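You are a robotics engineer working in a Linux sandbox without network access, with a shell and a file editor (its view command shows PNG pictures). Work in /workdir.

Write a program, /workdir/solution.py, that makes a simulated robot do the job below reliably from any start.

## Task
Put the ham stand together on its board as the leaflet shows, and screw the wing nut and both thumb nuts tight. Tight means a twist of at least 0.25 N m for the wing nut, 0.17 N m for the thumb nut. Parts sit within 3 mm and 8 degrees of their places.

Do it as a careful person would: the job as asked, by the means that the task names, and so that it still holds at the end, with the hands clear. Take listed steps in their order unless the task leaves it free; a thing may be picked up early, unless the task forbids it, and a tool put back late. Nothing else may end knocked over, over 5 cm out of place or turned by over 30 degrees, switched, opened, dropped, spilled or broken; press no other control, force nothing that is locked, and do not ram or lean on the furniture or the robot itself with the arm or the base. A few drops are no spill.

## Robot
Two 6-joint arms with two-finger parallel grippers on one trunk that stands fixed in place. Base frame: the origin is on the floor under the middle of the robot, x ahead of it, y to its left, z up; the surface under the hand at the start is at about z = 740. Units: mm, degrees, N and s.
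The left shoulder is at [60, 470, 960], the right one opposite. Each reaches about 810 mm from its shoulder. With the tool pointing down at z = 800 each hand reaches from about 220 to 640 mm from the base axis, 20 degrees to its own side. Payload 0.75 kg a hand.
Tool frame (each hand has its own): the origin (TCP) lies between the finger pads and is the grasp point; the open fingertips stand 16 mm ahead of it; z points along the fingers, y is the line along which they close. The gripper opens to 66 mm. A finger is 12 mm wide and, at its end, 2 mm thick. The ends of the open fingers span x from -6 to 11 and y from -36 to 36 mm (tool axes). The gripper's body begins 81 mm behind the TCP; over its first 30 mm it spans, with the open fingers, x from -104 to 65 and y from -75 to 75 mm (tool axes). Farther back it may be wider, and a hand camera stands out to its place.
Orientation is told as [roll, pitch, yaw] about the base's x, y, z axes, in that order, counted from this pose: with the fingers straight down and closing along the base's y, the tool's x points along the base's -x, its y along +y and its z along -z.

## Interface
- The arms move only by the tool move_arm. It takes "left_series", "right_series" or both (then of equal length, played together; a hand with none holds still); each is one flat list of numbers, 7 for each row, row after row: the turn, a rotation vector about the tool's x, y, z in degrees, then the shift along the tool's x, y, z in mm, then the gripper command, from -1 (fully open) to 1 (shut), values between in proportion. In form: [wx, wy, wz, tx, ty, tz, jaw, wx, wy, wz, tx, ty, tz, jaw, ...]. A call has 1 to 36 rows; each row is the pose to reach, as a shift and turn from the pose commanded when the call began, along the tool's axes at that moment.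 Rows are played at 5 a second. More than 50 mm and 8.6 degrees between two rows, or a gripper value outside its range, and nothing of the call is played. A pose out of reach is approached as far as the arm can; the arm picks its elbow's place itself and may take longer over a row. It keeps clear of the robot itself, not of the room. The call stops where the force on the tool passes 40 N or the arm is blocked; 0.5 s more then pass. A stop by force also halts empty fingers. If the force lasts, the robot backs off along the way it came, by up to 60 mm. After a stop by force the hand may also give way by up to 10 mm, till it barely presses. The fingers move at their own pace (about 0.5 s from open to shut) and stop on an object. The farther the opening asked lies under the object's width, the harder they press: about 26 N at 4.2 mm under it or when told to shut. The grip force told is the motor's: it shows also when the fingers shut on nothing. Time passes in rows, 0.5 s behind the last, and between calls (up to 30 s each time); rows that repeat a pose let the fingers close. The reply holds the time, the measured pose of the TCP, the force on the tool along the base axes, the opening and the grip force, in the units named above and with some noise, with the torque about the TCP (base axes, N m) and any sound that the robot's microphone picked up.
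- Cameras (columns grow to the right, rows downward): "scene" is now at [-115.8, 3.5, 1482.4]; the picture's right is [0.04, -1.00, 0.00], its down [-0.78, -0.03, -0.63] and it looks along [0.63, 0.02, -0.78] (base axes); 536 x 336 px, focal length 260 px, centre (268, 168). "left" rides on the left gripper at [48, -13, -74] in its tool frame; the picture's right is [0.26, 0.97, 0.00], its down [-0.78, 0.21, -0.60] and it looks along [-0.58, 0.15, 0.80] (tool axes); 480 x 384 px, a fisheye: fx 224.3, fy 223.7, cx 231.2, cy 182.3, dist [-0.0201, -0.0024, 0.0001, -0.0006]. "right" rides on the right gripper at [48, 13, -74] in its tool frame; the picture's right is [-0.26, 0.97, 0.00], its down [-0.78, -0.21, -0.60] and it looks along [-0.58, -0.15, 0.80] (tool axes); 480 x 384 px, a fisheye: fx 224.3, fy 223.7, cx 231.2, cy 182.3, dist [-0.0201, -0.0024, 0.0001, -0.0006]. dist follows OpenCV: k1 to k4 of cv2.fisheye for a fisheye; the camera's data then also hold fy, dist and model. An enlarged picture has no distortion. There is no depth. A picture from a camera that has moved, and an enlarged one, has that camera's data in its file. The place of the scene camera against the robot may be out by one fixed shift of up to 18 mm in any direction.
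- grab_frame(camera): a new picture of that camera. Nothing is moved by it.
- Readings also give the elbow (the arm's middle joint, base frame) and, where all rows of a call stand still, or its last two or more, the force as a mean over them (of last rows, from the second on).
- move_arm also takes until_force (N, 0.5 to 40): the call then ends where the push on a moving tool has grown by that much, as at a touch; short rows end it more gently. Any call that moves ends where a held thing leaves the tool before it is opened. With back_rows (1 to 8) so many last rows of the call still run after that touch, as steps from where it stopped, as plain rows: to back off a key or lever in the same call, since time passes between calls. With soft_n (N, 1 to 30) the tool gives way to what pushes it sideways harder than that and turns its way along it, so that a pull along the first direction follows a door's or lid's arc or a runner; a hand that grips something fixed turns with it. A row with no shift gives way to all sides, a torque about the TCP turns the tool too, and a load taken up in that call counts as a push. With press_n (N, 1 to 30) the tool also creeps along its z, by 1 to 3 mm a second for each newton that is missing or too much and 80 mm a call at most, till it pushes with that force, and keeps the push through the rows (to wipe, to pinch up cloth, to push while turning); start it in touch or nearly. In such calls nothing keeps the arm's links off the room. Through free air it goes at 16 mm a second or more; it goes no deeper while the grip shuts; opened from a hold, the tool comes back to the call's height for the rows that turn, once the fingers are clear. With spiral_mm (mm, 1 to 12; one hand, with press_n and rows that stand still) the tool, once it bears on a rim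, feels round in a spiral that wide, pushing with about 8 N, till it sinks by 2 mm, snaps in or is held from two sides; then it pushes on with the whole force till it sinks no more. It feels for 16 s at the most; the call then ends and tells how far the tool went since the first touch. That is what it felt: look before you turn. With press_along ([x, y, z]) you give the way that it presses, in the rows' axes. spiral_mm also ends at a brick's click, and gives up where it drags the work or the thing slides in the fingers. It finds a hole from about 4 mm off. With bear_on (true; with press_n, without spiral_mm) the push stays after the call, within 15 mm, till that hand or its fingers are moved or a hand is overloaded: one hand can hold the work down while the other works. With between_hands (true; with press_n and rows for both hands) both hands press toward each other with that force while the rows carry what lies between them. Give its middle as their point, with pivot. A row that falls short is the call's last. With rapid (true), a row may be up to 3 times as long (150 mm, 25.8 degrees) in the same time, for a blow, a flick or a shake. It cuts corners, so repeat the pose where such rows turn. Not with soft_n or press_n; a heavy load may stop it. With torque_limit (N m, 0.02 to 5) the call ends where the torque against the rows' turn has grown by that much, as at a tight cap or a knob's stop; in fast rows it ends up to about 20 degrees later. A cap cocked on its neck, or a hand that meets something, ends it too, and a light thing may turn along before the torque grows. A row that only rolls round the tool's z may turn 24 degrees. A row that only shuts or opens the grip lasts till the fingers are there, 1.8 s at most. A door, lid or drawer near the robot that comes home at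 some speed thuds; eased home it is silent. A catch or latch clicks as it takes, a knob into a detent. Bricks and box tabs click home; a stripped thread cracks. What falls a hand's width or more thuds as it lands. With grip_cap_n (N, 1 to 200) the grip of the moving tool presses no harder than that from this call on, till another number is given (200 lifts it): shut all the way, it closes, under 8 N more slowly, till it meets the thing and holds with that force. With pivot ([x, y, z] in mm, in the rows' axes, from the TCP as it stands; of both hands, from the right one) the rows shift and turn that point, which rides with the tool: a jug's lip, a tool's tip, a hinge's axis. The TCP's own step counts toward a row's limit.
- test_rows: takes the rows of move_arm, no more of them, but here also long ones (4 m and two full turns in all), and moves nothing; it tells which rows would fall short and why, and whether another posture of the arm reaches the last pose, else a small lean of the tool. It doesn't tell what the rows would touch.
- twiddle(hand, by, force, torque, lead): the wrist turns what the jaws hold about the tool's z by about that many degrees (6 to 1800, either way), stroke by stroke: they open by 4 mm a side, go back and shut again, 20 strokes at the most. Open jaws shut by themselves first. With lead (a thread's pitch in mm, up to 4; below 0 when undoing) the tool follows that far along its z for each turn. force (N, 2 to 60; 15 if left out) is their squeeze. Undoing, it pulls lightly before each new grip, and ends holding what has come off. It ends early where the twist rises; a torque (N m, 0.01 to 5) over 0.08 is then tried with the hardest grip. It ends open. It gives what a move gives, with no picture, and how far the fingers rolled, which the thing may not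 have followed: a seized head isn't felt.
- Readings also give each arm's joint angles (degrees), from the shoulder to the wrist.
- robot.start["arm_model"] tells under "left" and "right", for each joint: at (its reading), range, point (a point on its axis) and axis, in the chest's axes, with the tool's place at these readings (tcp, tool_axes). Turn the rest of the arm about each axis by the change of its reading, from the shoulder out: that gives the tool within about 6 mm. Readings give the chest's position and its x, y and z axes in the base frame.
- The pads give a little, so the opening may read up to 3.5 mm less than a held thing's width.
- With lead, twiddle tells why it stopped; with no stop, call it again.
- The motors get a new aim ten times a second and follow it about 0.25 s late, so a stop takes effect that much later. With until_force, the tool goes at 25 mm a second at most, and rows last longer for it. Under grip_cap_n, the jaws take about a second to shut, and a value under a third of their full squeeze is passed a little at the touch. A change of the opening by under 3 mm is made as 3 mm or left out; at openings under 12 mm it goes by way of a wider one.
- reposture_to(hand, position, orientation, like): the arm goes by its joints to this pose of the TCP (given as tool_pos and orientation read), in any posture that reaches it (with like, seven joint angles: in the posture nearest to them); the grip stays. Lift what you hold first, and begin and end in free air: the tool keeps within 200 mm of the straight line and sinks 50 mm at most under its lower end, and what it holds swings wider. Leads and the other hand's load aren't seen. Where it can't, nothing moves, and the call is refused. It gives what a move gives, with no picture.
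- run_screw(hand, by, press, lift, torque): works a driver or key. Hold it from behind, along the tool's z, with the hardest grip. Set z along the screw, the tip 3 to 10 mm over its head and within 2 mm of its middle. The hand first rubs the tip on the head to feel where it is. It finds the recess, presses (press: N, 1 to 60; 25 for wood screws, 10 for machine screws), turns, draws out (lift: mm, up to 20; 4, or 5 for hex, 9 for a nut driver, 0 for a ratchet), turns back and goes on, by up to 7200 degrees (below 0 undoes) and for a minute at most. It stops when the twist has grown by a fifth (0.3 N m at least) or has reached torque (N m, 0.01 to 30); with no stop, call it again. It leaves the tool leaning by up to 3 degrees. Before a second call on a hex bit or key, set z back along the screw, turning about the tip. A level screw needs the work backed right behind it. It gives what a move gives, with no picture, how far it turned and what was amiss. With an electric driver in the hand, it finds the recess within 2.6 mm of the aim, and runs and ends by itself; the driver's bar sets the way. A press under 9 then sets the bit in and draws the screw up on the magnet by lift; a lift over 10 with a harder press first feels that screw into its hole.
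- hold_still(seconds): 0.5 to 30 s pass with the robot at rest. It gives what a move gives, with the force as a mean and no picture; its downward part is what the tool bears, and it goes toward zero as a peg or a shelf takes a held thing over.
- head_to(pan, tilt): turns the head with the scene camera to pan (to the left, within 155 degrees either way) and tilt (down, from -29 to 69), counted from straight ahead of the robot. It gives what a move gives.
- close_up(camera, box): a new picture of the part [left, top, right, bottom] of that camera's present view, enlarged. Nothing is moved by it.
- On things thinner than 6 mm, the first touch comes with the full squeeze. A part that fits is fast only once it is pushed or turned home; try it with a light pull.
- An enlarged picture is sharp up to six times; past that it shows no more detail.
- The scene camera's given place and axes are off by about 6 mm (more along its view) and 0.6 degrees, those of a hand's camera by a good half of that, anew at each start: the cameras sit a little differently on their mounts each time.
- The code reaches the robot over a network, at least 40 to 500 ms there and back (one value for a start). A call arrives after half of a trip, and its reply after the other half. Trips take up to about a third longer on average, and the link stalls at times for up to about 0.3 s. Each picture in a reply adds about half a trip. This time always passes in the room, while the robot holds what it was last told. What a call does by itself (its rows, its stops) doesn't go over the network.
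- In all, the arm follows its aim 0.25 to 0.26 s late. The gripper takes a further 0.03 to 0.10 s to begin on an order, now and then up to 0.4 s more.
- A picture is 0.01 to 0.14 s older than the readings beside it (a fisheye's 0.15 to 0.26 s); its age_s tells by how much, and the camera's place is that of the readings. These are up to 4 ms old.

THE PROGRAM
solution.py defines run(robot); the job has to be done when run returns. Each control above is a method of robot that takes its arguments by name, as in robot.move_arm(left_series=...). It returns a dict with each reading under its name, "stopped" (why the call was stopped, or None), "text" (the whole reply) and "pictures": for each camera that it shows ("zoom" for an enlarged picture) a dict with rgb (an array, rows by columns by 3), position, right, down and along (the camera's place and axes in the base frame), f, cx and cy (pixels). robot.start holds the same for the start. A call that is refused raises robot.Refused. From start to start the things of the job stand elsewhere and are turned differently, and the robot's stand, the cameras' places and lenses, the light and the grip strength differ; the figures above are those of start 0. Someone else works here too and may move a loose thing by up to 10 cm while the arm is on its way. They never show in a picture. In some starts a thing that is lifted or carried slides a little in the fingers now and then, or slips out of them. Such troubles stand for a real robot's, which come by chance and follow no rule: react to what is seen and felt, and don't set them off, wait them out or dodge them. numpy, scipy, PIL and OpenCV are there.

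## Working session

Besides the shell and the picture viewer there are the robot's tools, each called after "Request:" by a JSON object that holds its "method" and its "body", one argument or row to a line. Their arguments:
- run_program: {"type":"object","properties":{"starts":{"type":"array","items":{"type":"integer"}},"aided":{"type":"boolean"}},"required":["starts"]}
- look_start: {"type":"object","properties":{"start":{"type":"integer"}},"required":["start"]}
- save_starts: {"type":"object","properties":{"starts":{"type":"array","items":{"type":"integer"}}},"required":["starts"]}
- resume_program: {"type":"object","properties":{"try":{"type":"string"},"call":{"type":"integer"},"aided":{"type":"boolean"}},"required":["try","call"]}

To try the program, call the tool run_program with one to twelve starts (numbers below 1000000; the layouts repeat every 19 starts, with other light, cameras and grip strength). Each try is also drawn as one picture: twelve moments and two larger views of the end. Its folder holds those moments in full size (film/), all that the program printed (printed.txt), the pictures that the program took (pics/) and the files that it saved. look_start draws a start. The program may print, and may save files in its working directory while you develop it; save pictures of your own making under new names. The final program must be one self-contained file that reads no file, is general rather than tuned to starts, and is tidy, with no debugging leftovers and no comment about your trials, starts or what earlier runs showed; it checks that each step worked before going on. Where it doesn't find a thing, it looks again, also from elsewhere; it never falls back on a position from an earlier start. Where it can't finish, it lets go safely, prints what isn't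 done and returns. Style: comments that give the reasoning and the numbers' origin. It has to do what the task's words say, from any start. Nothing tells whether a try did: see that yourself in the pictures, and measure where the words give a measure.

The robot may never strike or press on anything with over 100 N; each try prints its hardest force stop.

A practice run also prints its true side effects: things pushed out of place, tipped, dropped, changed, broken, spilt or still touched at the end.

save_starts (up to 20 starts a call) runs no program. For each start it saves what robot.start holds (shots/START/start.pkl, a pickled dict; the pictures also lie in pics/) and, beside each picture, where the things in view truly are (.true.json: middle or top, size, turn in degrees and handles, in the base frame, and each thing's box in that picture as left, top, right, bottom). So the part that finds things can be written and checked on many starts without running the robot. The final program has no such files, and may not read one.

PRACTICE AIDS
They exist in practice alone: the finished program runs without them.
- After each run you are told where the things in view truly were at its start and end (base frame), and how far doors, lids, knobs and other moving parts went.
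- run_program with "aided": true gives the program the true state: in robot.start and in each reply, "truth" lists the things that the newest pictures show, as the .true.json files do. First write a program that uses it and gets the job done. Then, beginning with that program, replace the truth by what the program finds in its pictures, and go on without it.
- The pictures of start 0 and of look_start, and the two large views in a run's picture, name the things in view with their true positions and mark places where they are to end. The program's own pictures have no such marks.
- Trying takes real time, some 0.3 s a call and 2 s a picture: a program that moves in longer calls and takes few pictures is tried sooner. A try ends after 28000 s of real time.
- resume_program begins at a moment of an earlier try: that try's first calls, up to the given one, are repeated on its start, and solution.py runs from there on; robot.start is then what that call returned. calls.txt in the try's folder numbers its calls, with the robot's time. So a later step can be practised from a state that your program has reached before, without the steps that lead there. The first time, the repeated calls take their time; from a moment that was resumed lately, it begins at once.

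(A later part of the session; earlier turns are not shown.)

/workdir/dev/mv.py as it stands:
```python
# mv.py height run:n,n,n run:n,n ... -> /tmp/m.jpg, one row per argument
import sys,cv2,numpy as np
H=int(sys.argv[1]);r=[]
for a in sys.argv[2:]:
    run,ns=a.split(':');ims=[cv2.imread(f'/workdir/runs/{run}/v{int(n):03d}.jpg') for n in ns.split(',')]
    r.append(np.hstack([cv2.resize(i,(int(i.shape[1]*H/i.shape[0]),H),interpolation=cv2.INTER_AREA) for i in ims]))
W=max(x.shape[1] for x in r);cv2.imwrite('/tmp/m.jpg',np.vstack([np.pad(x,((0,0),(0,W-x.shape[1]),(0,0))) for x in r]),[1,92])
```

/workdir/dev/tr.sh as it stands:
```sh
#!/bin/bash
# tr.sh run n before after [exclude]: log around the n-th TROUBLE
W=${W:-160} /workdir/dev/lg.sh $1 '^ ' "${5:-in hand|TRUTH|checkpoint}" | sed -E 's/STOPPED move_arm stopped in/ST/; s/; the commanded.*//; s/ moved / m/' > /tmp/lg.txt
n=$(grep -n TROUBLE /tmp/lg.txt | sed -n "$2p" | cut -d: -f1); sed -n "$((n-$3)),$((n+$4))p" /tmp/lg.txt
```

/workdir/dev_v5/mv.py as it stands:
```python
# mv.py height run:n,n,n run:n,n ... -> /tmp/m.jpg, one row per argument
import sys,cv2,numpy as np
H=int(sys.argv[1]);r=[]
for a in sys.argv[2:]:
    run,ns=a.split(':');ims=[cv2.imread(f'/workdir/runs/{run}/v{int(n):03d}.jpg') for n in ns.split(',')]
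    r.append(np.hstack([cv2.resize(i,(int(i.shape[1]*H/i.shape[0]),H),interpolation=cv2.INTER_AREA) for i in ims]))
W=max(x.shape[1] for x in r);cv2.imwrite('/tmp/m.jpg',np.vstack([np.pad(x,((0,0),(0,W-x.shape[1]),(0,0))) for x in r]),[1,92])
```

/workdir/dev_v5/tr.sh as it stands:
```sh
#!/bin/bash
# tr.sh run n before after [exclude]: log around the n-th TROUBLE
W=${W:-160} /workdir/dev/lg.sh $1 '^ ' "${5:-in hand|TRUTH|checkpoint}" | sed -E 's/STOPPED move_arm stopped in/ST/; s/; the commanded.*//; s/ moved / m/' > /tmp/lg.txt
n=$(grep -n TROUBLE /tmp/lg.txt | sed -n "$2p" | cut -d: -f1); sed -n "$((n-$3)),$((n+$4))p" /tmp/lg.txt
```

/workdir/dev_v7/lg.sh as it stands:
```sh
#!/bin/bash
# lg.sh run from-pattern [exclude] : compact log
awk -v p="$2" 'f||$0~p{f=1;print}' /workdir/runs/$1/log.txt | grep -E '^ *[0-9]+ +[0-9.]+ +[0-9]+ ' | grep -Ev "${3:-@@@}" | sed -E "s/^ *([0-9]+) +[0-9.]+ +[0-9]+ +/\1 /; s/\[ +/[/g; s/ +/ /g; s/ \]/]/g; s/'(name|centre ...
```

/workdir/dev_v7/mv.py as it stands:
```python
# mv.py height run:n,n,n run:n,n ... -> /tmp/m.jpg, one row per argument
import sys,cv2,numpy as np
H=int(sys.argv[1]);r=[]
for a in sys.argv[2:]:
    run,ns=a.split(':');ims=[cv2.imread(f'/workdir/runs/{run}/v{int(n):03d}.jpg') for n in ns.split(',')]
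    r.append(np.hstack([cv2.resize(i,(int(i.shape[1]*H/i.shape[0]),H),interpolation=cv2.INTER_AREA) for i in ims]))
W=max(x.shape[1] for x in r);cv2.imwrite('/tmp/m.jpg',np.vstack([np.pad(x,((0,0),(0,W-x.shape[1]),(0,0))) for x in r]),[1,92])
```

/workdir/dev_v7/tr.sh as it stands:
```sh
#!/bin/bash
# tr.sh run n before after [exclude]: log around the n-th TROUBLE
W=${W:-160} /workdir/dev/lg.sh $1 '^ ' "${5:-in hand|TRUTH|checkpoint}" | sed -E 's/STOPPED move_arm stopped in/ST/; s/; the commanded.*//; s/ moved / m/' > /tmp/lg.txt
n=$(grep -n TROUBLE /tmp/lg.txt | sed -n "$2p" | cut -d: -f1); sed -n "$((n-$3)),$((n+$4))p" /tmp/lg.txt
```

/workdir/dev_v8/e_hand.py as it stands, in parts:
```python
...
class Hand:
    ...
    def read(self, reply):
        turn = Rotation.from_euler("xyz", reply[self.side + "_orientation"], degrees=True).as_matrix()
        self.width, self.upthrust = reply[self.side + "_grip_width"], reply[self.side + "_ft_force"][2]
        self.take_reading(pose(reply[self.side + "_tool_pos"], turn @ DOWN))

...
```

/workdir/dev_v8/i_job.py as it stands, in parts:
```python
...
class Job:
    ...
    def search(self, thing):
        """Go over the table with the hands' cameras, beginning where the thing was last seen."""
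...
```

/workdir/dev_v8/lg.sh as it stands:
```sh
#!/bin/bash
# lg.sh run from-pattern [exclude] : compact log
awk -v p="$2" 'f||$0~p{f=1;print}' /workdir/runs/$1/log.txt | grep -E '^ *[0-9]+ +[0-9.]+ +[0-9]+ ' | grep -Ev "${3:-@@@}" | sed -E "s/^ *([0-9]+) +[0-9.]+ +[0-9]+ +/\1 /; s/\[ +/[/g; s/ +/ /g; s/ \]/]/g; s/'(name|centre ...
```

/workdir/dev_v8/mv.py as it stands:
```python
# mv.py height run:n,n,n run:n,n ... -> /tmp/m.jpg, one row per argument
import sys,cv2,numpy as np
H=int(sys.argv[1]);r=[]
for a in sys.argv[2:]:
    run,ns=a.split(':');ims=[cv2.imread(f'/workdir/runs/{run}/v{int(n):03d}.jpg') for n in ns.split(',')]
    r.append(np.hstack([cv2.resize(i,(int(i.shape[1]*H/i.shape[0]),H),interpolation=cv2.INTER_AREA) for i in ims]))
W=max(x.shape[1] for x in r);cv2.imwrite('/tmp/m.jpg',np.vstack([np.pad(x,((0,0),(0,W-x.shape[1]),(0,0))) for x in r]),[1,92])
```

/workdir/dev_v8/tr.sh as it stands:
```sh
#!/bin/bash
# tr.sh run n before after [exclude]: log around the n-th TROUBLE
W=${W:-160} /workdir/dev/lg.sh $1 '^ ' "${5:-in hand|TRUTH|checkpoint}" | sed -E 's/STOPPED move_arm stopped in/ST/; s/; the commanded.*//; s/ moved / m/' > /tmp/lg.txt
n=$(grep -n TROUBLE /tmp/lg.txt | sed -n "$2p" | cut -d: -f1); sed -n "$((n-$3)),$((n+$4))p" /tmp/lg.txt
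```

```bash
cd /workdir; grep -n "" runs/038_start128/log.txt | sed -n 70,125p | cut -c1-220; cat dev/z_dev.py | head -150
```

```text
70:  54   90.9   220   drag [(15, 6.6), (55, 8.0)] [425. -59. 740.] 49.58
71:  54   90.9   220     travel left [463. 119. 839.] via 0 18
72:  56   96.8   227       v29 left 0.90 board:54:0.90 moved [3.01 0.21]
73:  57  100.1   229     arrive left [2.2 1.7 1.3] 0.49 1.90
74:  58  102.8   232     arrive left [ 0.1  0.6 -1.8] 0.61 2.50
75:  59  102.8   234       v30 left 0.97 board:50:0.97 moved [0.25 0.06]
76:  60  106.3   237     arrive left [1.7 0.8 0.6] 0.27 2.10
77:  61  109.8   239     arrive left [-1.1 -1.6  0.7] 0.24 2.30
78:  62  113.2   243     arrive left [-0.6 -1.  -0.3] 0.19 3.20
79:  63  113.2   246       v31 left 0.91 board:60:0.91 moved [0.72 0.18]
80:  63  113.2   246     grasp board miss [ 0.75 -0.46  0.03] 0.08
81:  64  115.0   249     width 7.80 of 8 29.60
82:  64  115.0   249     travel right [ 394. -220.  884.] via 1 18
83:  66  121.3   263       v32 right 0.95 board:145:0.95 moved [1.82 0.2 ]
84:  67  124.2   268     arrive right [ 1.2 -1.2 -0.5] 0.49 2.60
85:  68  124.2   270       v33 right 0.92 board:91:0.92 moved [0.21 0.05]
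86:  69  127.5   276     arrive right [ 1.  -1.4  0. ] 0.15 2.80
87:  70  130.7   283     arrive right [ 0.6 -0.3  0.5] 0.12 3.30
88:  71  130.7   285       v34 right 0.89 board:57:0.89 moved [0.44 0.07]
89:  71  130.7   285     grasp board miss [-0.69  0.94 -0.49] 0.15
90:  72  132.4   287     width 5.80 of 8 29.00
91:  73  135.4   294   STOPPED move_arm stopped in row 12 (left hand): the force on the tool passed its limit at 40 N (the readings are from after the stop); the commanded pose is now the measured one
92:  79  141.6   307       v35 left 0.84 board:30:0.84 moved [2.64 0.79]
93:  81  144.1   311       v36 right 0.89 board:74:0.89 moved [1.44 0.12]
94:  82  144.1   312       v37 scene 0.85 board:221:0.85 moved [0.4  0.13]
95:  82  144.1   312   dragged [427.24 -64.48 739.93] 64.12
96:  82  144.1   313   drag [(30, 8.0), (55, 6.3)] [425. -59. 740.] 49.58
97:  82  144.1   313     travel left [477.  47. 837.] via 1 18
98:  85  154.4   322       v38 left 1.00 board:100:1.00 moved [2.46 0.44]
99:  86  157.5   325     arrive left [ 0.5 -0.8  5.7] 0.60 2.80
100:  87  160.2   327     arrive left [-0.1 -0.3 -2.4] 0.32 3.10
101:  88  160.2   328       v39 left 1.00 board:115:1.00 moved [0.16 0.11]
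102:  89  163.5   331     arrive left [-0.2  0.2  0.9] 0.31 2.80
103:  90  163.5   332       v40 left 0.98 board:131:0.98 moved [0.3  0.07]
104:  90  163.5   332     grasp board miss [-0.7  -0.19  1.  ] 0.39
105:  91  165.2   334     width 7.80 of 8 29.20
106:  91  165.2   334     travel right [ 355. -214.  885.] via 2 6
107:  94  175.9   353       v41 right 0.92 board:145:0.92 moved [2.52 0.7 ]
108:  95  178.8   357     arrive right [-2.4  1.2  0.1] 0.35 2.40
109:  96  178.8   358       v42 right 0.94 board:159:0.94 moved [0.92 0.2 ]
110:  97  182.1   363     arrive right [-0.   0.1  0.9] 0.13 4.10
111:  98  182.1   365       v43 right 0.80 board:107:0.80 moved [0.6  0.13]
112:  98  182.1   365     grasp board miss [-0.73  0.02 -0.01] 0.21
113:  99  183.8   367     width 5.80 of 8 29.10
114: 106  194.1   386       v44 left 0.85 board:175:0.85 moved [3.5 0.4]
115: 108  196.5   388       v45 right 0.68 board:118:0.68 moved [0.56 0.11]
116: 108  196.5   389       v46 right 0.68 board:118:0.68 moved [0.76 0.15]
117: 109  196.5   390       v47 scene 0.87 board:302:0.87 moved [0.42 0.06]
118: 109  196.5   390   dragged [423.18 -64.25 740.01] 53.45
119: 109  196.5   390   drag [(30, 5.2), (55, 5.5)] [425. -43. 740.] 49.58
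120: 109  196.5   391     travel left [526.  87. 838.] via 1 18
121: 112  211.5   404       v48 left 1.00 board:53:1.00 moved [1.65 0.27]
122: 113  214.6   406     arrive left [-0.  -1.4  4.2] 0.69 3.40
123: 114  217.3   409     arrive left [0.9 0.1 0.9] 0.29 2.50
124: 115  217.3   410       v49 left 0.87 board:46:0.87 moved [0.27 0.1 ]
125: 116  220.4   413     arrive left [1.1 0.3 0.4] 0.11 3.60


# ======================= development harness (not in the final program) =======================
import pickle, time, traceback, glob, os, types
np.set_printoptions(precision=2, suppress=True, linewidth=200)
STATE = types.SimpleNamespace(calls=0, time=0.0, n=0, t0=time.time(), robot=None, reply=None, base=0, tape=None)


LIMIT = 3


def wrap(angle, period=2 * np.pi):
    return (angle + period / 2) % period - period / 2


def note(*args, level=1):
    text = " ".join(f"{a:.2f}" if isinstance(a, (float, np.floating)) else str(a) for a in args)
    with open("log.txt", "a") as f:
        f.write(f"{STATE.calls:4d} {STATE.time:6.1f} {time.time() - STATE.t0:5.0f} {'  ' * level}{text}\n")
    if level == 0:
        print(text)


def record(eyes, views, things, sightings, support, was, before):
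    if not views:
        return
    STATE.n += 1
    ims, sources = [], []
    for view in views:
        source = next((h.side for h in eyes.hands if h.camera is view.camera), "scene")
        im = np.clip(view.rgb, 0, 255).astype(np.uint8)[..., ::-1].copy()
        im = cv2.resize(im, None, fx=1.5, fy=1.5, interpolation=cv2.INTER_CUBIC)
        for s in sightings:
            if s.view is view:
                s.linearise()
                for (u, v), k in zip(s.uv, s.matched):
                    cv2.circle(im, (int(((u + .5) * 1.5 - .5) * 16), int(((v + .5) * 1.5 - .5) * 16)), 16, (255, 255, 0) if k > .5 else (255, 0, 255), -1, cv2.LINE_AA, 4)
        cv2.putText(im, f"{STATE.n} {source} {things[0].name} {support:.2f}", (5, 20), 0, .7, (255, 255, 255), 2)
        ims.append(im); sources.append(source)
    h = max(i.shape[0] for i in ims)
    cv2.imwrite(f"v{STATE.n:03d}.jpg", np.hstack([np.pad(i, ((0, h - i.shape[0]), (0, 0), (0, 0))) for i in ims]), [cv2.IMWRITE_JPEG_QUALITY, 85])
    after = eyes.belief.save()
    rel = lambda: [inv(views[0].camera.T) @ t.T for t in things]
    b = rel(); eyes.belief.restore(before); a = rel(); eyes.belief.restore(after)
    note(f"v{STATE.n}", "+".join(sources), f"{support:.2f}", " ".join(f"{s.thing.name}:{len(s.points)}:{s.matched.mean():.2f}" for s in sightings),
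         "moved", np.array(gap(a[0], b[0])), level=3)


class Logged:
    def __init__(self, robot):
        self._robot, self.start, self.Refused = robot, robot.start, robot.Refused

    def __getattr__(self, name):
        def call(**kw):
            r = getattr(self._robot, name)(**kw)
            STATE.calls += 1
            if STATE.tape is not None:
                keep = dict(r)
                keep["pictures"] = {k: dict(p, rgb=cv2.imencode(".png", p["rgb"])[1]) for k, p in (r.get("pictures") or {}).items()} if name in ("close_up", "grab_frame") else {}
                pickle.dump((name, kw, keep), STATE.tape); STATE.tape.flush()
            if "time" in r:
                STATE.time, STATE.reply = r["time"], r
            if r.get("truth"):
                STATE.truth = r["truth"]
            if r.get("stopped"):
                note("STOPPED", name, r["stopped"])
            return r
        return call


def _globals():
    g = {}
    for k, v in globals().items():
        if isinstance(v, (type, Kind)) and (not k.startswith("_") or k == "_Job") and (isinstance(v, Kind) or v.__module__ == _Job.__module__):
            g[k.lstrip("_")] = v
            if isinstance(v, Kind):
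                g[k + ".shape"] = v.shape
    return g


def checkpoint(name, obj):
    ids = {id(v): k for k, v in _globals().items()}

    class P(pickle.Pickler):
        def persistent_id(self, o):
            return "robot" if isinstance(o, Logged) else ids.get(id(o))

        def reducer_override(self, o):
            if type(o).__name__ in ids.values() and not isinstance(o, type):
                d = dict(o.__dict__)
                if isinstance(o, View):
                    d["responses"], d["rgb"] = {}, None
                return object.__new__, (type(o),), d
            return NotImplemented
    with open(f"ck_{name}.pkl", "wb") as f:
        P(f).dump((STATE.calls, obj))
    note("checkpoint", name, STATE.calls)


def restore(path, robot):
    g = _globals()

    class U(pickle.Unpickler):
        def persistent_load(self, k):
            return robot if k == "robot" else g[k]
    STATE.calls, obj = U(open(path, "rb")).load()
    return obj


def truth(job):
    """True poses of the parts in the board's axes (aided runs)."""
    r = job.robot.grab_frame(camera="scene")
    ts = r.get("truth") or []
    b = next((t for t in ts if "board" in t["name"]), None)
    if b:
        B = flat(*b["centre"][:2], TABLE_Z, b["yaw"] * DEG)
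        note("TRUTH board", b["centre"], b["yaw"])
        for t in ts:
            p = carry(inv(B), t["centre"])
            if t is not b and abs(p[1]) < 75 and abs(p[0]) < 220:
                note("TRUTH", t["name"], p.round(1), round(wrap(t.get("yaw", 0) - b["yaw"], 180), 1), {k: v for k, v in t.items() if k not in ("name", "centre", "yaw", "box", "size", "top")})


_run, _Job = run, Job


def progress(job):
    n = len(job.stand), job.slack, job.oriented
    if n != getattr(STATE, "seen", None):
        STATE.seen = n
        truth(job); checkpoint(f"s{len(job.stand)}{'a' if job.slack else ''}", job)


def run(robot):
    robot = STATE.robot = Logged(robot)
    try:
        script(robot)
    except Exception:
        note(traceback.format_exc()); print(' | '.join(l.strip() for l in traceback.format_exc().splitlines() if 'File' in l or ':' in l)[-400:])
    note("end", STATE.calls, "calls", STATE.time, "s", round(time.time() - STATE.t0), "real", level=0)


def resumed(robot, name):
    """The checkpoint of that name whose readings match the robot's."""
    best = None
    for path in glob.glob(f"/workdir/runs/{name}"):
        job = restore(path, robot)
        d = sum(norm(h.reading[:3, 3] - robot.start[h.side + "_tool_pos"]) for h in job.hands)
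        if best is None or d < best[0]: best = d, path
    note("resumed", best)
```

View /workdir/runs/038_start128/film.png

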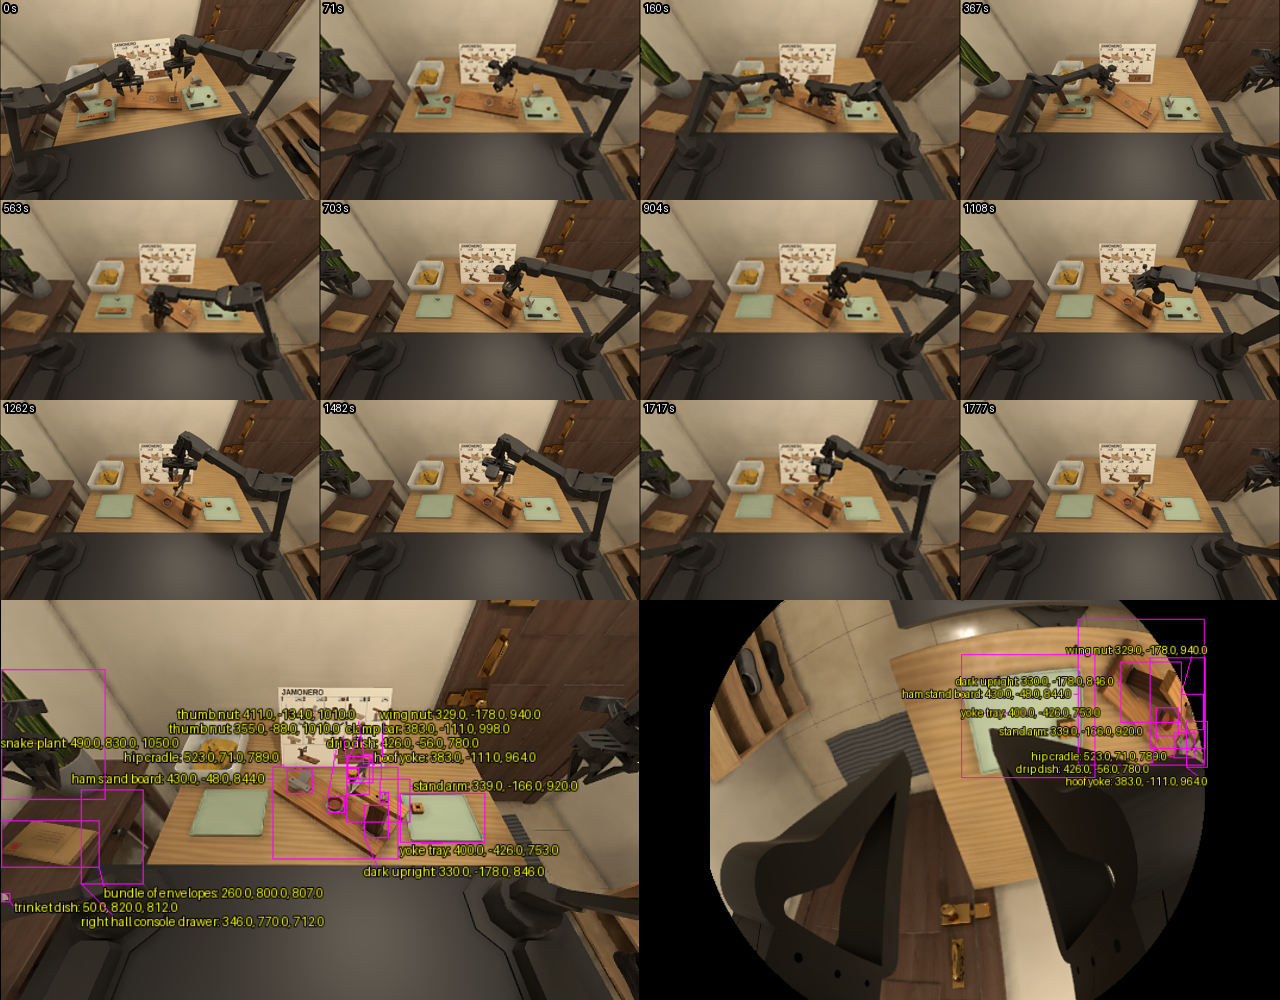

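```bash
cd /workdir; python3 dev/mv.py 400 038_start128:31,34,35,36,37; sed -n 125,160p runs/038_start128/log.txt | cut -c1-200; cat runs/038_start128/printed.txt | head -20; ls runs/038_start128 | grep -v '^v[0-9]'
```

```text
 116  220.4   413     arrive left [1.1 0.3 0.4] 0.11 3.60
 117  220.4   414       v50 left 0.83 board:40:0.83 moved [0.31 0.12]
 117  220.4   414     grasp board miss [-1.33  0.64  0.03] 0.09
 118  222.1   416     width 7.80 of 8 29.70
 118  222.1   416     travel right [ 326. -197.  865.] via 2 6
 120  229.6   428       v51 right 0.95 board:148:0.95 moved [1.78 0.07]
 121  232.7   432     arrive right [-0.4 -0.3  0.8] 0.13 3.80
 122  232.7   433       v52 right 0.94 board:100:0.94 moved [0.41 0.11]
 123  236.0   437     arrive right [-1.2  0.6 -0.6] 0.42 2.70
 124  239.2   442     arrive right [ 0.2  0.4 -0.3] 0.38 3.60
 125  239.2   443       v53 right 0.90 board:48:0.90 moved [0.64 0.09]
 125  239.2   443     grasp board miss [ 0.65 -0.36 -0.34] 0.38
 126  240.9   445     width 6.00 of 8 29.00
 133  251.4   461       v54 left 0.75 board:103:0.75 moved [0.91 0.44]
 135  253.7   463       v55 right 0.85 board:59:0.85 moved [0.65 0.32]
 136  253.7   464       v56 scene 0.84 board:311:0.84 moved [0.59 0.08]
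 136  253.7   464     travel left [ 250.  560. 1100.] via 0 18
 138  264.7   473     travel right [ 250. -560. 1100.] via 1 15
 147  271.3   483       v57 scene 0.88 board:386:0.88 moved [0.04 0.05]
 148  271.3   484       v58 scene 1.00 tray:61:1.00 moved [0.3  0.09]
 149  271.3   485       v59 scene 1.00 tray:57:1.00 moved [0.36 0.14]
 150  271.3   486       v60 scene 0.96 upright:167:0.96 moved [0.1  0.03]
 151  271.3   487       v61 scene 0.97 arm:209:0.97 moved [0.17 0.05]
 152  271.3   488       v62 scene 0.96 dish:140:0.96 moved [0.29 0.12]
 153  271.3   489       v63 scene 0.85 cradle:192:0.85 moved [0.02 0.1 ]
 154  271.3   490       v64 scene 0.85 yoke:167:0.85 moved [0.21 0.02]
 155  271.3   491       v65 scene 0.93 clamp bar:103:0.93 moved [0.23 0.03]
 156  271.3   492       v66 scene 0.66 wing nut:58:0.66 moved [0.06 0.35]
 156  271.3   492       v67 scene 0.74 wing nut:57:0.74 moved [0.17 7.46]
 157  271.3   493       v68 scene 0.91 thumb nut:51:0.91 moved [0.4  0.06]
 158  271.3   494       v69 scene 0.95 thumb nut:47:0.95 moved [0.34 0.03]
 158  271.3   494   dragged [425.52 -50.13 740.05] 51.65
 158  271.3   496   fetch cradle right lean 0 w 44 cost 4.00 [ 547. -458.  740.] to [280.  15. 740.]
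 158  271.3   496     travel right [ 530. -461.  828.] via 0 18
 160  285.1   503       v70 right 0.75 cradle:390:0.75 moved [2.08 0.14]
 161  288.2   505     arrive right [ 1.1 -0.1  0.7] 0.26 2.40
Trouble: INJECTED DROP dish
Trouble: the dish is out of sight
Trouble: INJECTED DROP yoke
Trouble: INJECTED DROP thumb nut
The ham stand is put together and its nuts are tight.
end 1018 calls 1773.50 s 3188 real
calls.txt
ck_s1.pkl
ck_s10.pkl
ck_s10a.pkl
ck_s2.pkl
ck_s2a.pkl
ck_s3.pkl
ck_s3a.pkl
ck_s4.pkl
ck_s4a.pkl
ck_s5.pkl
ck_s5a.pkl
ck_s6.pkl
ck_s6a.pkl
ck_s7.pkl
ck_s7a.pkl
ck_s8.pkl
ck_s8a.pkl
ck_s9.pkl
ck_s9a.pkl
ck_t221.pkl
ck_t246.pkl
ck_t602.pkl
ck_t708.pkl
film
film.png
log.txt
pics
printed.txt
solution.py
```

View /tmp/m.jpg

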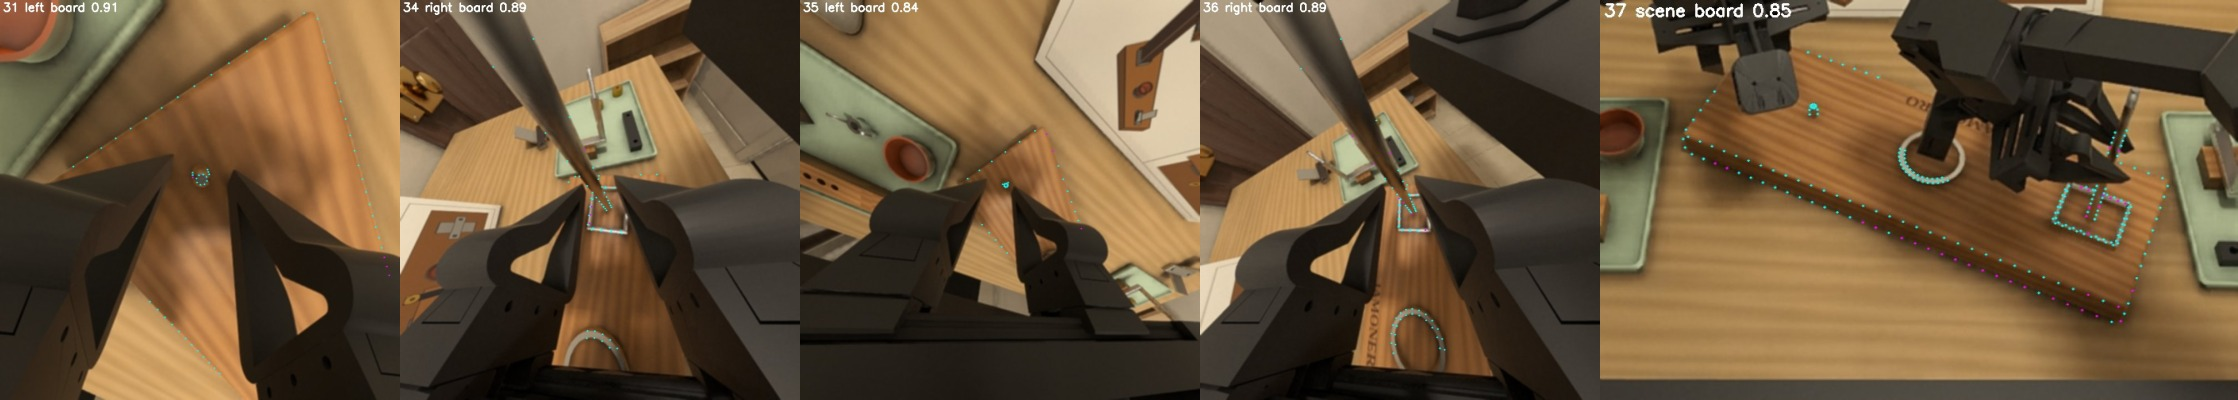

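```bash
cd /workdir; grep -H "STOPPED" runs/03[2-8]_*/log.txt | grep -v "torque" | sed -E 's/ +/ /g; s/\(the readings.*//; s/runs\///; s/\/log.txt//' | cut -c1-150 | grep -E "at [0-9]{2} N|blocked" | head -40; echo; for r in runs/03[2-8]_*; do n=${r##*start}; if [ $((n%19)) = 14 ]; then echo $r; grep -E "drag" $r/log.txt | cut -c1-120; fi; done
```

```text
035_start8: 404 492.9 790 STOPPED move_arm stopped in row 17 (left hand): the force on the tool passed its limit at 43 N 
035_start8: 437 530.9 841 STOPPED move_arm stopped in row 19 (left hand): the force on the tool passed its limit at 40 N 
038_start128: 73 135.4 294 STOPPED move_arm stopped in row 12 (left hand): the force on the tool passed its limit at 40 N 

runs/032_start71
  38   86.1   188   drag [(0, 4.3), (55, 8.6)] [416. -43. 740.] 53.63
  64  135.1   257   dragged [418.32 -47.4  739.96] 55.80
runs/033_start71
  38   88.0   209   drag [(15, 5.5), (55, 8.6)] [417. -44. 740.] 53.61
  64  136.2   279   dragged [415.49 -48.62 739.98] 58.06
runs/033_start90
  38   86.0   198   drag [(15, 5.6), (55, 8.6)] [417. -44. 740.] 53.26
  66  140.2   282   dragged [414.44 -48.27 740.02] 57.23
runs/034_start109
  50   92.3   198   drag [(15, 5.6), (55, 9.7)] [424. -44. 740.] 53.24
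  78  147.0   269   dragged [438.17 -60.98 739.95] 68.76
  78  147.0   269   drag [(15, 5.3), (55, 9.3)] [424. -44. 740.] 53.24
 127  215.1   380   dragged [425.99 -49.39 739.82] 55.52
runs/034_start71
  50   93.0   193   drag [(0, 4.3), (55, 8.6)] [415. -43. 740.] 53.44
  97  158.4   283   dragged [417.13 -48.1  739.89] 55.57
runs/038_start128
  54   90.9   220   drag [(15, 6.6), (55, 8.0)] [425. -59. 740.] 49.58
  82  144.1   312   dragged [427.24 -64.48 739.93] 64.12
  82  144.1   313   drag [(30, 8.0), (55, 6.3)] [425. -59. 740.] 49.58
 109  196.5   390   dragged [423.18 -64.25 740.01] 53.45
 109  196.5   390   drag [(30, 5.2), (55, 5.5)] [425. -43. 740.] 49.58
 158  271.3   494   dragged [425.52 -50.13 740.05] 51.65
```

```bash
cd /workdir; for r in runs/03[4-8]_*; do n=${r##*start}; echo "$r L$((n%19)): $(grep -E "ground|drag" $r/log.txt | sed -E 's/^ *[0-9]+ +[0-9.]+ +[0-9]+ +//; s/\[\(.*\)\]//; s/ +/ /g; s/ground [0-9.]+ board//; s/ 7[34][09]\.?[0-9]* ?\]/]/' | tr '\n' ';' | cut -c1-230)"; done | head -60
```

```text
runs/034_start100 L5:  [510.4 96.2] -82.15;drag [354. 80.] -90.15;dragged [354.03 82.97] -89.20;
runs/034_start101 L6:  [413.5 87.] -93.44;drag [313. 71.] -89.44;dragged [314.79 73.58] -89.23;
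runs/034_start102 L7:  [448.5 -13.5] -115.35;drag [348. 3.] -87.35;dragged [342.85 7.19] -87.55;
runs/034_start103 L8:  [456.1 40.5] -90.49;drag [356. 33.] -82.49;dragged [355.26 34.42] -82.52;
runs/034_start104 L9:  [513.6 -15.4] -93.13;drag [350. 9.] -89.13;dragged [346.67 11.54] -88.26;
runs/034_start106 L11:  [458. -0.7] -92.91;drag [318. 7.] -88.91;dragged [318.17 10.65] -88.89;
runs/034_start107 L12:  [415.9 82.7] -90.00;drag [308. 75.] -90.00;dragged [308.29 76.56] -88.96;
runs/034_start109 L14:  [427.6 -59.5] 77.24;drag [424. -44.] 53.24;dragged [438.17 -60.98] 68.76;drag [424. -44.] 53.24;dragged [425.99 -49.39] 55.52;
runs/034_start71 L14:  [427.3 -59.] 77.44;drag [415. -43.] 53.44;dragged [417.13 -48.1] 55.57;
runs/034_start86 L10:  [460.8 -20.7] -91.13;drag [321. 11.] -91.13;dragged [317.96 14.2] -90.57;
runs/034_start88 L12:  [414.4 80.4] -90.18;drag [306. 72.] -90.18;dragged [306.83 76.2] -89.65;
runs/034_start97 L2:  [520.1 -18.4] -89.26;drag [348. 14.] -89.26;dragged [347.56 15.69] -88.13;
runs/035_start0 L0:  [522.3 -21.9] -89.31;drag [342. 2.] -89.31;dragged [338.68 5.17] -88.97;
runs/035_start1 L1:  [406. 100.6] -87.74;drag [322. 77.] -87.74;dragged [320.2 78.27] -87.93;
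runs/035_start3 L3:  [511.9 -9.3] -92.12;drag [348. -1.] -88.12;dragged [344.74 6.61] -87.65;
runs/035_start4 L4:  [463.8 95.] -94.42;drag [308. 87.] -90.42;dragged [306.54 90.02] -89.46;
runs/035_start5 L5:  [511.3 95.7] -82.75;drag [363. 80.] -90.75;dragged [361.62 81.78] -89.94;
runs/035_start6 L6:  [415.5 87.2] -93.07;drag [316. 71.] -89.07;dragged [316.52 74.61] -88.62;
runs/035_start8 L8:  [459.8 37.7] -90.36;drag [352. 30.] -82.36;dragged [348.6 32.92] -81.53;
runs/035_start9 L9:  [513.8 -15.5] -92.88;drag [358. 8.] -88.88;dragged [354.87 11.09] -87.81;
runs/036_start0 L0:  [522. -21.5] -89.22;drag [342. 3.] -89.22;dragged [339.83 5.01] -88.47;
runs/036_start10 L10:  [462.2 -20.1] -90.97;drag [322. 4.] -86.97;dragged [318.46 6.3] -86.54;
runs/036_start11 L11:  [457.8 -0.1] -92.70;drag [318. 8.] -88.70;dragged [317.23 12.34] -87.77;
runs/036_start13 L13:  [471.2 -48.8] -89.80;drag [299. -49.] -89.80;dragged [293.69 -43.32] -89.80;
runs/036_start15 L15:  [503.4 33.4] -95.44;drag [363. 41.] -87.44;dragged [359.96 43.1] -86.79;
runs/036_start2 L2:  [517.4 -19.3] -89.05;drag [345. 5.] -89.05;dragged [345.66 7.46] -87.64;
runs/036_start3 L3:  [510.3 -9.] -92.38;drag [346. -1.] -88.38;dragged [341.48 5.94] -87.95;
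runs/036_start4 L4:  [463.4 95.3] -94.42;drag [307. 87.] -90.42;dragged [305.21 91.69] -89.82;
runs/036_start5 L5:  [510.6 95.9] -82.46;drag [363. 80.] -90.46;dragged [360.83 81.96] -89.35;
runs/036_start6 L6:  [416. 88.2] -93.41;drag [316. 72.] -89.41;dragged [315.17 76.15] -88.74;
runs/036_start8 L8:  [458.3 35.8] -90.50;drag [350. 28.] -82.50;dragged [348.9 31.44] -81.97;
runs/036_start9 L9:  [514.4 -15.] -93.02;drag [358. 9.] -89.02;dragged [354.93 12.52] -87.99;
runs/037_start110 L15:  [503.5 34.2] -95.36;drag [363. 42.] -87.36;dragged [363.52 45.64] -86.08;
runs/037_start111 L16:  [511.4 -1.5] -87.67;drag [355. 15.] -87.67;dragged [352.15 17.53] -86.92;
runs/037_start112 L17:  [465.6 -67.1] -92.19;drag [294. -43.] -92.19;dragged [291.92 -38.59] -92.30;
runs/037_start113 L18:  [414. 85.7] -95.05;drag [314. 62.] -91.05;dragged [311.8 64.71] -90.92;
runs/037_start114 L0:  [523.4 -22.5] -89.59;drag [343. 2.] -89.59;dragged [340.86 3.79] -88.68;
runs/037_start115 L1:  [405.7 101.9] -87.84;drag [322. 78.] -87.84;dragged [320.08 80.05] -87.81;
runs/037_start116 L2:  [518.7 -19.7] -89.27;drag [355. 12.] -89.27;dragged [354.82 14.87] -87.66;
runs/037_start117 L3:  [510.5 -4.4] -91.85;drag [347. 4.] -87.85;dragged [342.35 8.96] -87.77;
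runs/037_start118 L4:  [465.1 95.9] -94.11;drag [309. 88.] -90.11;dragged [307.8 91.51] -89.60;
runs/037_start119 L5:  [511.4 96.2] -82.28;drag [355. 80.] -90.28;dragged [354.39 83.3] -89.14;
runs/037_start120 L6:  [417.4 87.8] -93.42;drag [309. 72.] -89.42;dragged [308.83 75.26] -89.28;
runs/037_start121 L7:  [448.3 -15.2] -115.42;drag [348. 9.] -91.42;dragged [345.94 11.5] -91.20;
runs/038_start122 L8:  [458.1 37.1] -90.43;drag [358. 29.] -82.43;dragged [357.22 33.48] -82.18;
runs/038_start123 L9:  [514. -17.1] -92.98;drag [350. 7.] -88.98;dragged [345.06 9.55] -88.41;
runs/038_start124 L10:  [460.2 -20.7] -91.01;drag [320. 11.] -91.01;dragged [318.23 14.57] -89.53;
runs/038_start125 L11:  [459.7 -0.8] -92.77;drag [320. 7.] -88.77;dragged [318.72 10.25] -88.14;
runs/038_start126 L12:  [414.7 81.2] -90.10;drag [307. 73.] -90.10;dragged [306.99 75.98] -89.77;
runs/038_start127 L13:  [473.2 -47.6] -89.71;drag [301. -40.] -89.71;dragged [298.14 -37.81] -89.59;
runs/038_start128 L14:  [428.6 -58.7] 77.58;drag [425. -59.] 49.58;dragged [427.24 -64.48] 64.12;drag [425. -59.] 49.58;dragged [423.18 -64.25] 53.45;drag [425. -43.] 49.58;dragged [425.52 -50.13] 51.65;
runs/038_start129 L15:  [502.3 34.6] -95.45;drag [362. 43.] -87.45;dragged [358.62 46.63] -86.19;
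runs/038_start130 L16:  [510.7 -3.2] -87.71;drag [347. 13.] -91.71;dragged [346.63 16.07] -90.70;
runs/038_start131 L17:  [470.5 -63.2] -91.52;drag [298. -39.] -91.52;dragged [293.83 -35.65] -90.42;
runs/038_start132 L18:  [414.6 87.6] -95.20;drag [315. 64.] -91.20;dragged [312.07 67.2] -91.36;
runs/038_start133 L0:  [522.6 -21.8] -89.53;drag [343. 2.] -89.53;dragged [339.58 4.74] -88.89;
```

```bash
cd /workdir; cat dev/t35.py; cat dev/off.py; dev/tr.sh 038_start132 1 12 40 | cut -c1-170
```

```text
from off import *
import time
np.set_printoptions(precision=1,suppress=True,linewidth=200)
for f in sys.argv[1:]:
    job=restore('/workdir/runs/'+f,None); L=job.layout; y=job.table.yoke
    for h in job.hands:
        t0=time.time(); p=L.plan_move(y, L.spots(y,[h])); print(f,h.side,p and (p.hand.side,p.grip.lean,p.cost,p.rest[:3,3]), round(time.time()-t0))
    st=stance_of(y.kind,y.T)
    order = list(L.seats); earlier = order[:order.index(y)]
    bodies = L.bodies(y, *earlier) + [Body(L.seat_pose(t, planned=True), t.shape) for t in earlier]
    p=plan_transfer(job.hands,y.shape,st.grips,y.T,turned_variants(y.kind,L.seat_pose(y,planned=True)),30,bodies)
    print('direct',p and (p.hand.side,p.grip.lean,p.cost,(p.target@p.grip.pose)[:3,2],(p.target@p.grip.pose)[:3,0]))
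# offline access to the built program
import os,sys,pickle
os.environ['OMP_NUM_THREADS']=os.environ['OPENBLAS_NUM_THREADS']='1'
import glob
src=''.join(open(f).read() for f in sorted(glob.glob('/workdir/dev/[a-k]_*.py')))+open('/workdir/dev/z_dev.py').read()
open('/tmp/prog.py','w').write(src); sys.path.insert(0,'/tmp')
import prog
prog.note=lambda *a,**k:None
from prog import *
178 v98 scene 0.00 m[0. 0.]
178 fitted dish [-1.07 0.59 0.36] [0.39 0.92 0.53]
180 fetch upright left lean 0 w 40 cost 0.80 [400. 537. 746.] to [316. 230. 770.]
180 travel left [400. 540. 951.] via 1 18
183 v99 left 0.96 upright:475:0.96 m[2.84 0.19]
184 arrive left [0.9 -0. -1.4] 0.56 3.30
185 v100 left 0.96 upright:522:0.96 m[0.95 0.13]
186 arrive left [-0.3 0.1 -0.9] 0.27 2.40
187 v101 left 0.95 upright:457:0.95 m[0.82 0.11]
187 grasp upright miss [0.41 0.4 -1.06] 0.43
188 width 39.60 of 40 33.00
190 v102 left 0.94 upright:338:0.94 m[0.19 0.23]
193 TROUBLE INJECTED DROP upright ['dropping']
196 travel left [250. 560. 1100.] via 0 18
205 v103 scene 0.88 board:375:0.88 m[0.21 0.02]
206 v104 scene 1.00 tray:65:1.00 m[0.17 0.07]
207 v105 scene 0.97 tray:60:0.97 m[0.14 0.14]
208 v106 scene 0.15 arm:187:0.15 m[0.32 0.57]
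208 v107 scene 0.98 arm:175:0.98 m[12.27 1.56]
209 v108 scene 0.80 yoke:178:0.80 m[0.12 0.02]
210 v109 scene 0.93 clamp bar:103:0.93 m[0.34 0.15]
211 v110 scene 0.20 wing nut:57:0.20 m[0.27 0.15]
211 v111 scene 0.30 wing nut:57:0.30 m[4.75 7.34]
212 v112 scene 0.92 thumb nut:51:0.92 m[0.14 0.1]
213 v113 scene 0.95 thumb nut:39:0.95 m[0.13 0.03]
213 find upright 0.56 40
214 v114 scene 0.83 upright:146:0.83 m[11.3 7.18]
214 find upright 0.54 40
215 v115 scene 0.61 upright:140:0.61 m[2.78 3.26]
215 find upright 0.51 40
215 find upright 0.50 40
216 v116 scene 0.59 upright:160:0.59 m[4.21 2.3]
216 find upright 0.49 40
216 find upright 0.49 40
217 v117 scene 0.83 upright:145:0.83 m[5.97 3.9]
217 find upright 0.48 40
218 v118 scene 0.82 upright:149:0.82 m[16.99 10.4]
218 found upright True [411. 345. 770.]
218 find wing nut 0.52 40
219 v119 scene 0.56 wing nut:29:0.56 m[0.59 2.08]
219 find wing nut 0.49 40
220 v120 scene 0.46 wing nut:80:0.46 m[0.36 1.52]
220 found wing nut False [459. 412. 746.]
221 v121 scene 0.92 board:331:0.94 cradle:158:0.87 dish:163:0.92 m[0.06 0.02]
221 v122 scene 0.91 dish:163:0.91 m[0.08 0.1]
221 travel left [494. 513. 921.] via 0 18
223 find wing nut 0.79 6
224 v123 left 0.92 wing nut:109:0.92 m[0.54 1.01]
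224 searched wing nut [459. 410. 746.]
224 travel left [429. 384. 886.] via 0 18
226 v124 left 0.88 upright:147:0.88 m[3.21 0.41]
226 TROUBLE no hand can take the upright to its place []
229 travel left [250. 560. 1100.] via 0 18
```

```bash
cd /workdir; dev/tr.sh 038_start122 1 3 3 | cut -c1-170; grep -n "TROUBLE" runs/038_start122/log.txt | cut -c1-150; ls runs/038_start122/film runs/038_start132/film
```

```text
50 travel right [321. -178. 806.] via 1 18
52 v25 right 0.15 clamp bar:194:0.15 m[4.6 0.49]
52 v26 right 0.22 clamp bar:189:0.22 m[11.8 1.72]
52 TROUBLE the clamp bar is out of sight ['move_board', 'dropping', 'fetch', 'take']
55 travel right [250. -560. 1100.] via 0 18
64 v27 scene 0.90 board:428:0.90 m[0.11 0.03]
65 v28 scene 1.00 tray:65:1.00 m[0.43 0.08]
66:  52   95.8   223   TROUBLE the clamp bar is out of sight ['move_board', 'dropping', 'fetch', 'take']
154: 154  231.5   431   TROUBLE INJECTED DROP cradle ['dropping']
234: 218  309.4   545   TROUBLE stopped in row 1 (left hand): the held thing left the tool; the commanded pose is now the measured one ['fit', 'bring'
546: 427  576.2  1039   TROUBLE INJECTED DROP wing nut ['dropping']
595: 482  694.8  1229   TROUBLE the wing nut is nowhere to be seen ['search']
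662: 545  822.2  1477   TROUBLE the wing nut is nowhere to be seen ['search']
722: 606  950.2  1722   TROUBLE the wing nut is nowhere to be seen ['search']
773: 662 1078.0  1954   TROUBLE the wing nut is nowhere to be seen ['search']
824: 718 1203.9  2191   TROUBLE the wing nut is nowhere to be seen ['search']
runs/038_start122/film:
00_0s.png
01_38s.png
02_106s.png
03_175s.png
04_286s.png
05_421s.png
06_543s.png
07_584s.png
08_791s.png
09_928s.png
10_1148s.png
11_1214s.png

runs/038_start132/film:
00_0s.png
01_32s.png
02_58s.png
03_94s.png
04_119s.png
05_169s.png
06_218s.png
07_281s.png
08_315s.png
09_408s.png
10_453s.png
11_495s.png
```

```bash
cd /workdir; python3 dev/mv.py 420 038_start132:114,118,124
```

```text
(no output)
```

View /tmp/m.jpg

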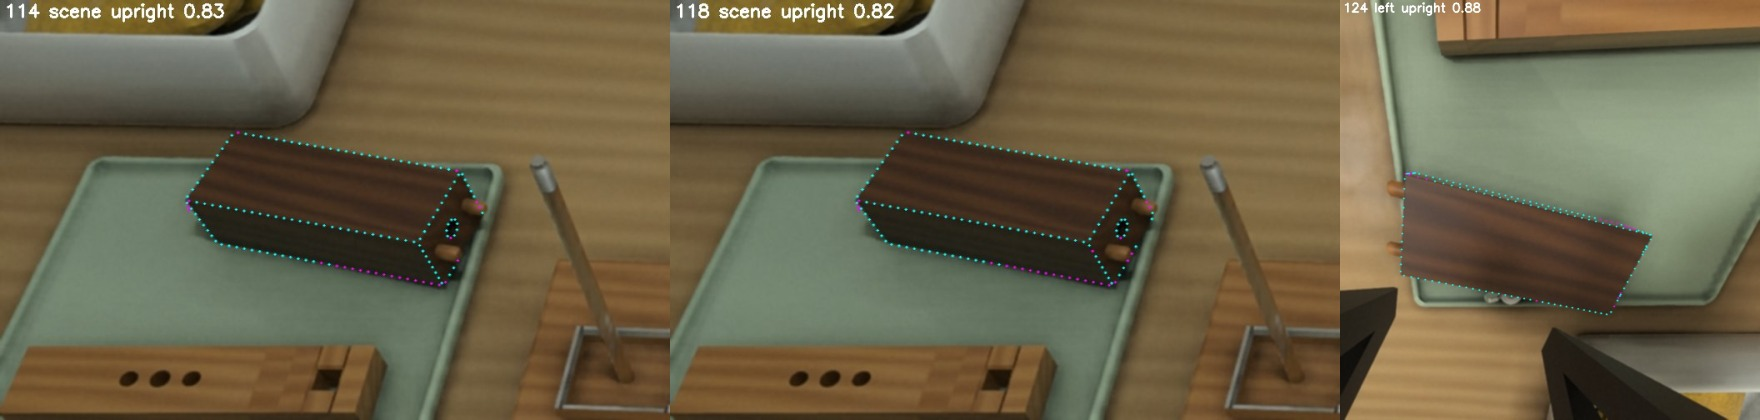

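```bash
cd /workdir; python3 - <<'EOF'
import glob,re
tot=0; n=0
for f in sorted(glob.glob('runs/03[2-8]_*/log.txt')+glob.glob('runs/029_*/log.txt')):
    L=open(f).read().splitlines(); tot+=1; out=[]
    for i,l in enumerate(L):
        if 'TROUBLE' in l and 'left the tool' in l:
            prev=[x for x in L[:i] if ' fetch ' in x]
            part=re.search(r'fetch (.*?) (left|right)',prev[-1]).group(1) if prev else '?'
            nxt=[x for x in L[i:i+120] if 'found '+part in x]
            out.append(part+' '+re.sub(r' +',' ',nxt[0].split('found '+part)[1]) [:30] if nxt else part+' ?')
            out[-1]+=' '+re.sub(r".*\[","[",l)[:30]
    if out: n+=1; print(f[5:-8],out)
print(n,tot)
EOF
```

```text
029_start41 ["wing nut  True [362. 155. 770.] ['fit', 'enter', 'sink', 'play"]
029_start47 ["arm  True [410. 375. 746.] ['fetch', 'lift', 'glide', 'pl"]
029_start48 ["wing nut  False [322. 173. 937.] ['fit', 'enter', 'sink', 'play"]
029_start69 ["thumb nut  True [385. 455. 746.] ['fetch', 'lift', 'glide', 'pl"]
033_start90 ["cradle  True [295. 18. 740.] ['fit', 'bring', 'travel', 'fo"]
033_start93 ["thumb nut  True [ 450. -531. 746.] ['fetch', 'lift', 'glide', 'pl"]
033_start98 ["thumb nut  True [417. 343. 746.] ['fit', 'bring', 'travel', 'fo"]
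034_start103 ["clamp bar  True [ 266. -132. 740.] ['set_down', 'travel', 'follow"]
034_start104 ["cradle  True [ 501. -425. 746.] ['fetch', 'lift', 'glide', 'pl", "upright  True [509. 438. 746.] ['fit', 'bring', 'travel', 'fo", "clamp bar  False [ 377. -338. 812.] ['set_down', 'travel', 'follow"]
034_start106 ["arm  True [362. 372. 746.] ['get_clear', 'relax', 'play',"]
035_start1 ['yoke  True [ 536. -322. 743.]  186  258.1   408   TROUBLE st']
037_start110 ["cradle  True [ 503. -360. 746.] ['fit', 'bring', 'travel', 'fo", "yoke  True [ 484. -256. 762.] ['dropping', 'fetch', 'lift', "]
037_start113 ["arm  True [321. 467. 746.] ['dropping', 'fetch', 'lift', "]
037_start121 ["thumb nut  True [302. -41. 770.] ['set_down', 'travel', 'follow"]
038_start122 ["dish  True [449. 326. 746.] ['fit', 'bring', 'travel', 'fo"]
038_start131 ["arm  True [316. 310. 746.] ['get_clear', 'relax', 'play',"]
16 88
```

```bash
cd /workdir; grep -E "STOPPED.*torque|stroke|tight" runs/038_start130/log.txt | sed -E 's/ +/ /g' | cut -c1-260 | tail -32; grep -n "# DEV" dev/i_job.py | grep -n -i -E "stroke|tight"; head -20 dev/a_geom.py; cat dev/ed.py
```

```text
 488 886.2 1535 STOPPED move_arm stopped in row 10 (left hand): the torque grew by the amount asked; the commanded pose is now the measured one
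 497 905.9 1575 STOPPED move_arm stopped in row 16 (left hand): the torque grew by the amount asked; the commanded pose is now the measured one
 502 911.7 1598 tight wing nut True 5.87 [-0.04 0.08 0.24] yoke -178.89
 873 1802.3 3105 STOPPED move_arm stopped in row 22 (left hand): the torque grew by the amount asked; the commanded pose is now the measured one
 883 1821.3 3146 STOPPED move_arm stopped in row 13 (left hand): the torque grew by the amount asked; the commanded pose is now the measured one
 888 1826.6 3161 tight thumb nut True 5.71 [0.01 0.09 1.81] yoke -4.07
 999 2090.7 3746 STOPPED move_arm stopped in row 25 (left hand): the torque grew by the amount asked; the commanded pose is now the measured one
1010 2109.9 3777 STOPPED move_arm stopped in row 6 (left hand): the torque grew by the amount asked; the commanded pose is now the measured one
1015 2115.3 3789 tight thumb nut True 5.71 [0.01 0.09 1.92] yoke -4.47
18:489:        note("tight", nut.name, met, self.turns[nut], self.layout.offset(nut)[:3, 3], "yoke", yaw_of(self.layout.offset(self.table.yoke)) / DEG)  # DEV
import collections
import contextlib
import copy
import functools
import itertools

import cv2
import numpy as np
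from scipy.sparse.csgraph import dijkstra
from scipy.spatial import ConvexHull
from scipy.spatial.transform import Rotation

DEG = np.pi / 180
UP = np.array([0.0, 0.0, 1.0])
TABLE_Z = 740.0


# ---------------------------------------------------------------------------
# Poses: 4 x 4 matrices, mm and radians
# ---------------------------------------------------------------------------
def sub(f,a,b,n=1):
    f='/workdir/dev/'+f; s=open(f).read(); assert a in s,(f,a); open(f,'w').write(s.replace(a,b) if n==0 else s.replace(a,b,n))
def between(f,a,b,new):
    f='/workdir/dev/'+f; s=open(f).read(); i=s.index(a); j=s.index(b,i) if b else len(s); open(f,'w').write(s[:i]+new+s[j:])
```

```bash
cd /workdir; python3 - <<'EOF'
import glob,re
# how each tightening ended
for f in sorted(glob.glob('runs/03[4-8]_*/log.txt')):
    L=open(f).read().splitlines(); out=[]
    for i,l in enumerate(L):
        if ' stroke ' in l and not any(' stroke ' in x for x in L[i+1:i+14]):
            out.append(re.sub(r' +',' ',l.split(' stroke ')[1])[:70])
    print(f[5:-8],' | '.join(out))
EOF
```

```text
034_start100 
034_start101 
034_start102 
034_start103 
034_start104 
034_start106 
034_start107 
034_start109 
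034_start71 
034_start86 
034_start88 
034_start97 
035_start0 
035_start1 
035_start3 
035_start4 
035_start5 
035_start6 
035_start8 
035_start9 
036_start0 
036_start10 
036_start11 
036_start13 
036_start15 
036_start2 
036_start3 
036_start4 
036_start5 
036_start6 
036_start8 
036_start9 
037_start110 
037_start111 
037_start112 
037_start113 
037_start114 
037_start115 
037_start116 
037_start117 
037_start118 
037_start119 
037_start120 
037_start121 
038_start122 
038_start123 
038_start124 
038_start125 
038_start126 
038_start127 
038_start128 
038_start129 
038_start130 
038_start131 
038_start132 
038_start133 
```

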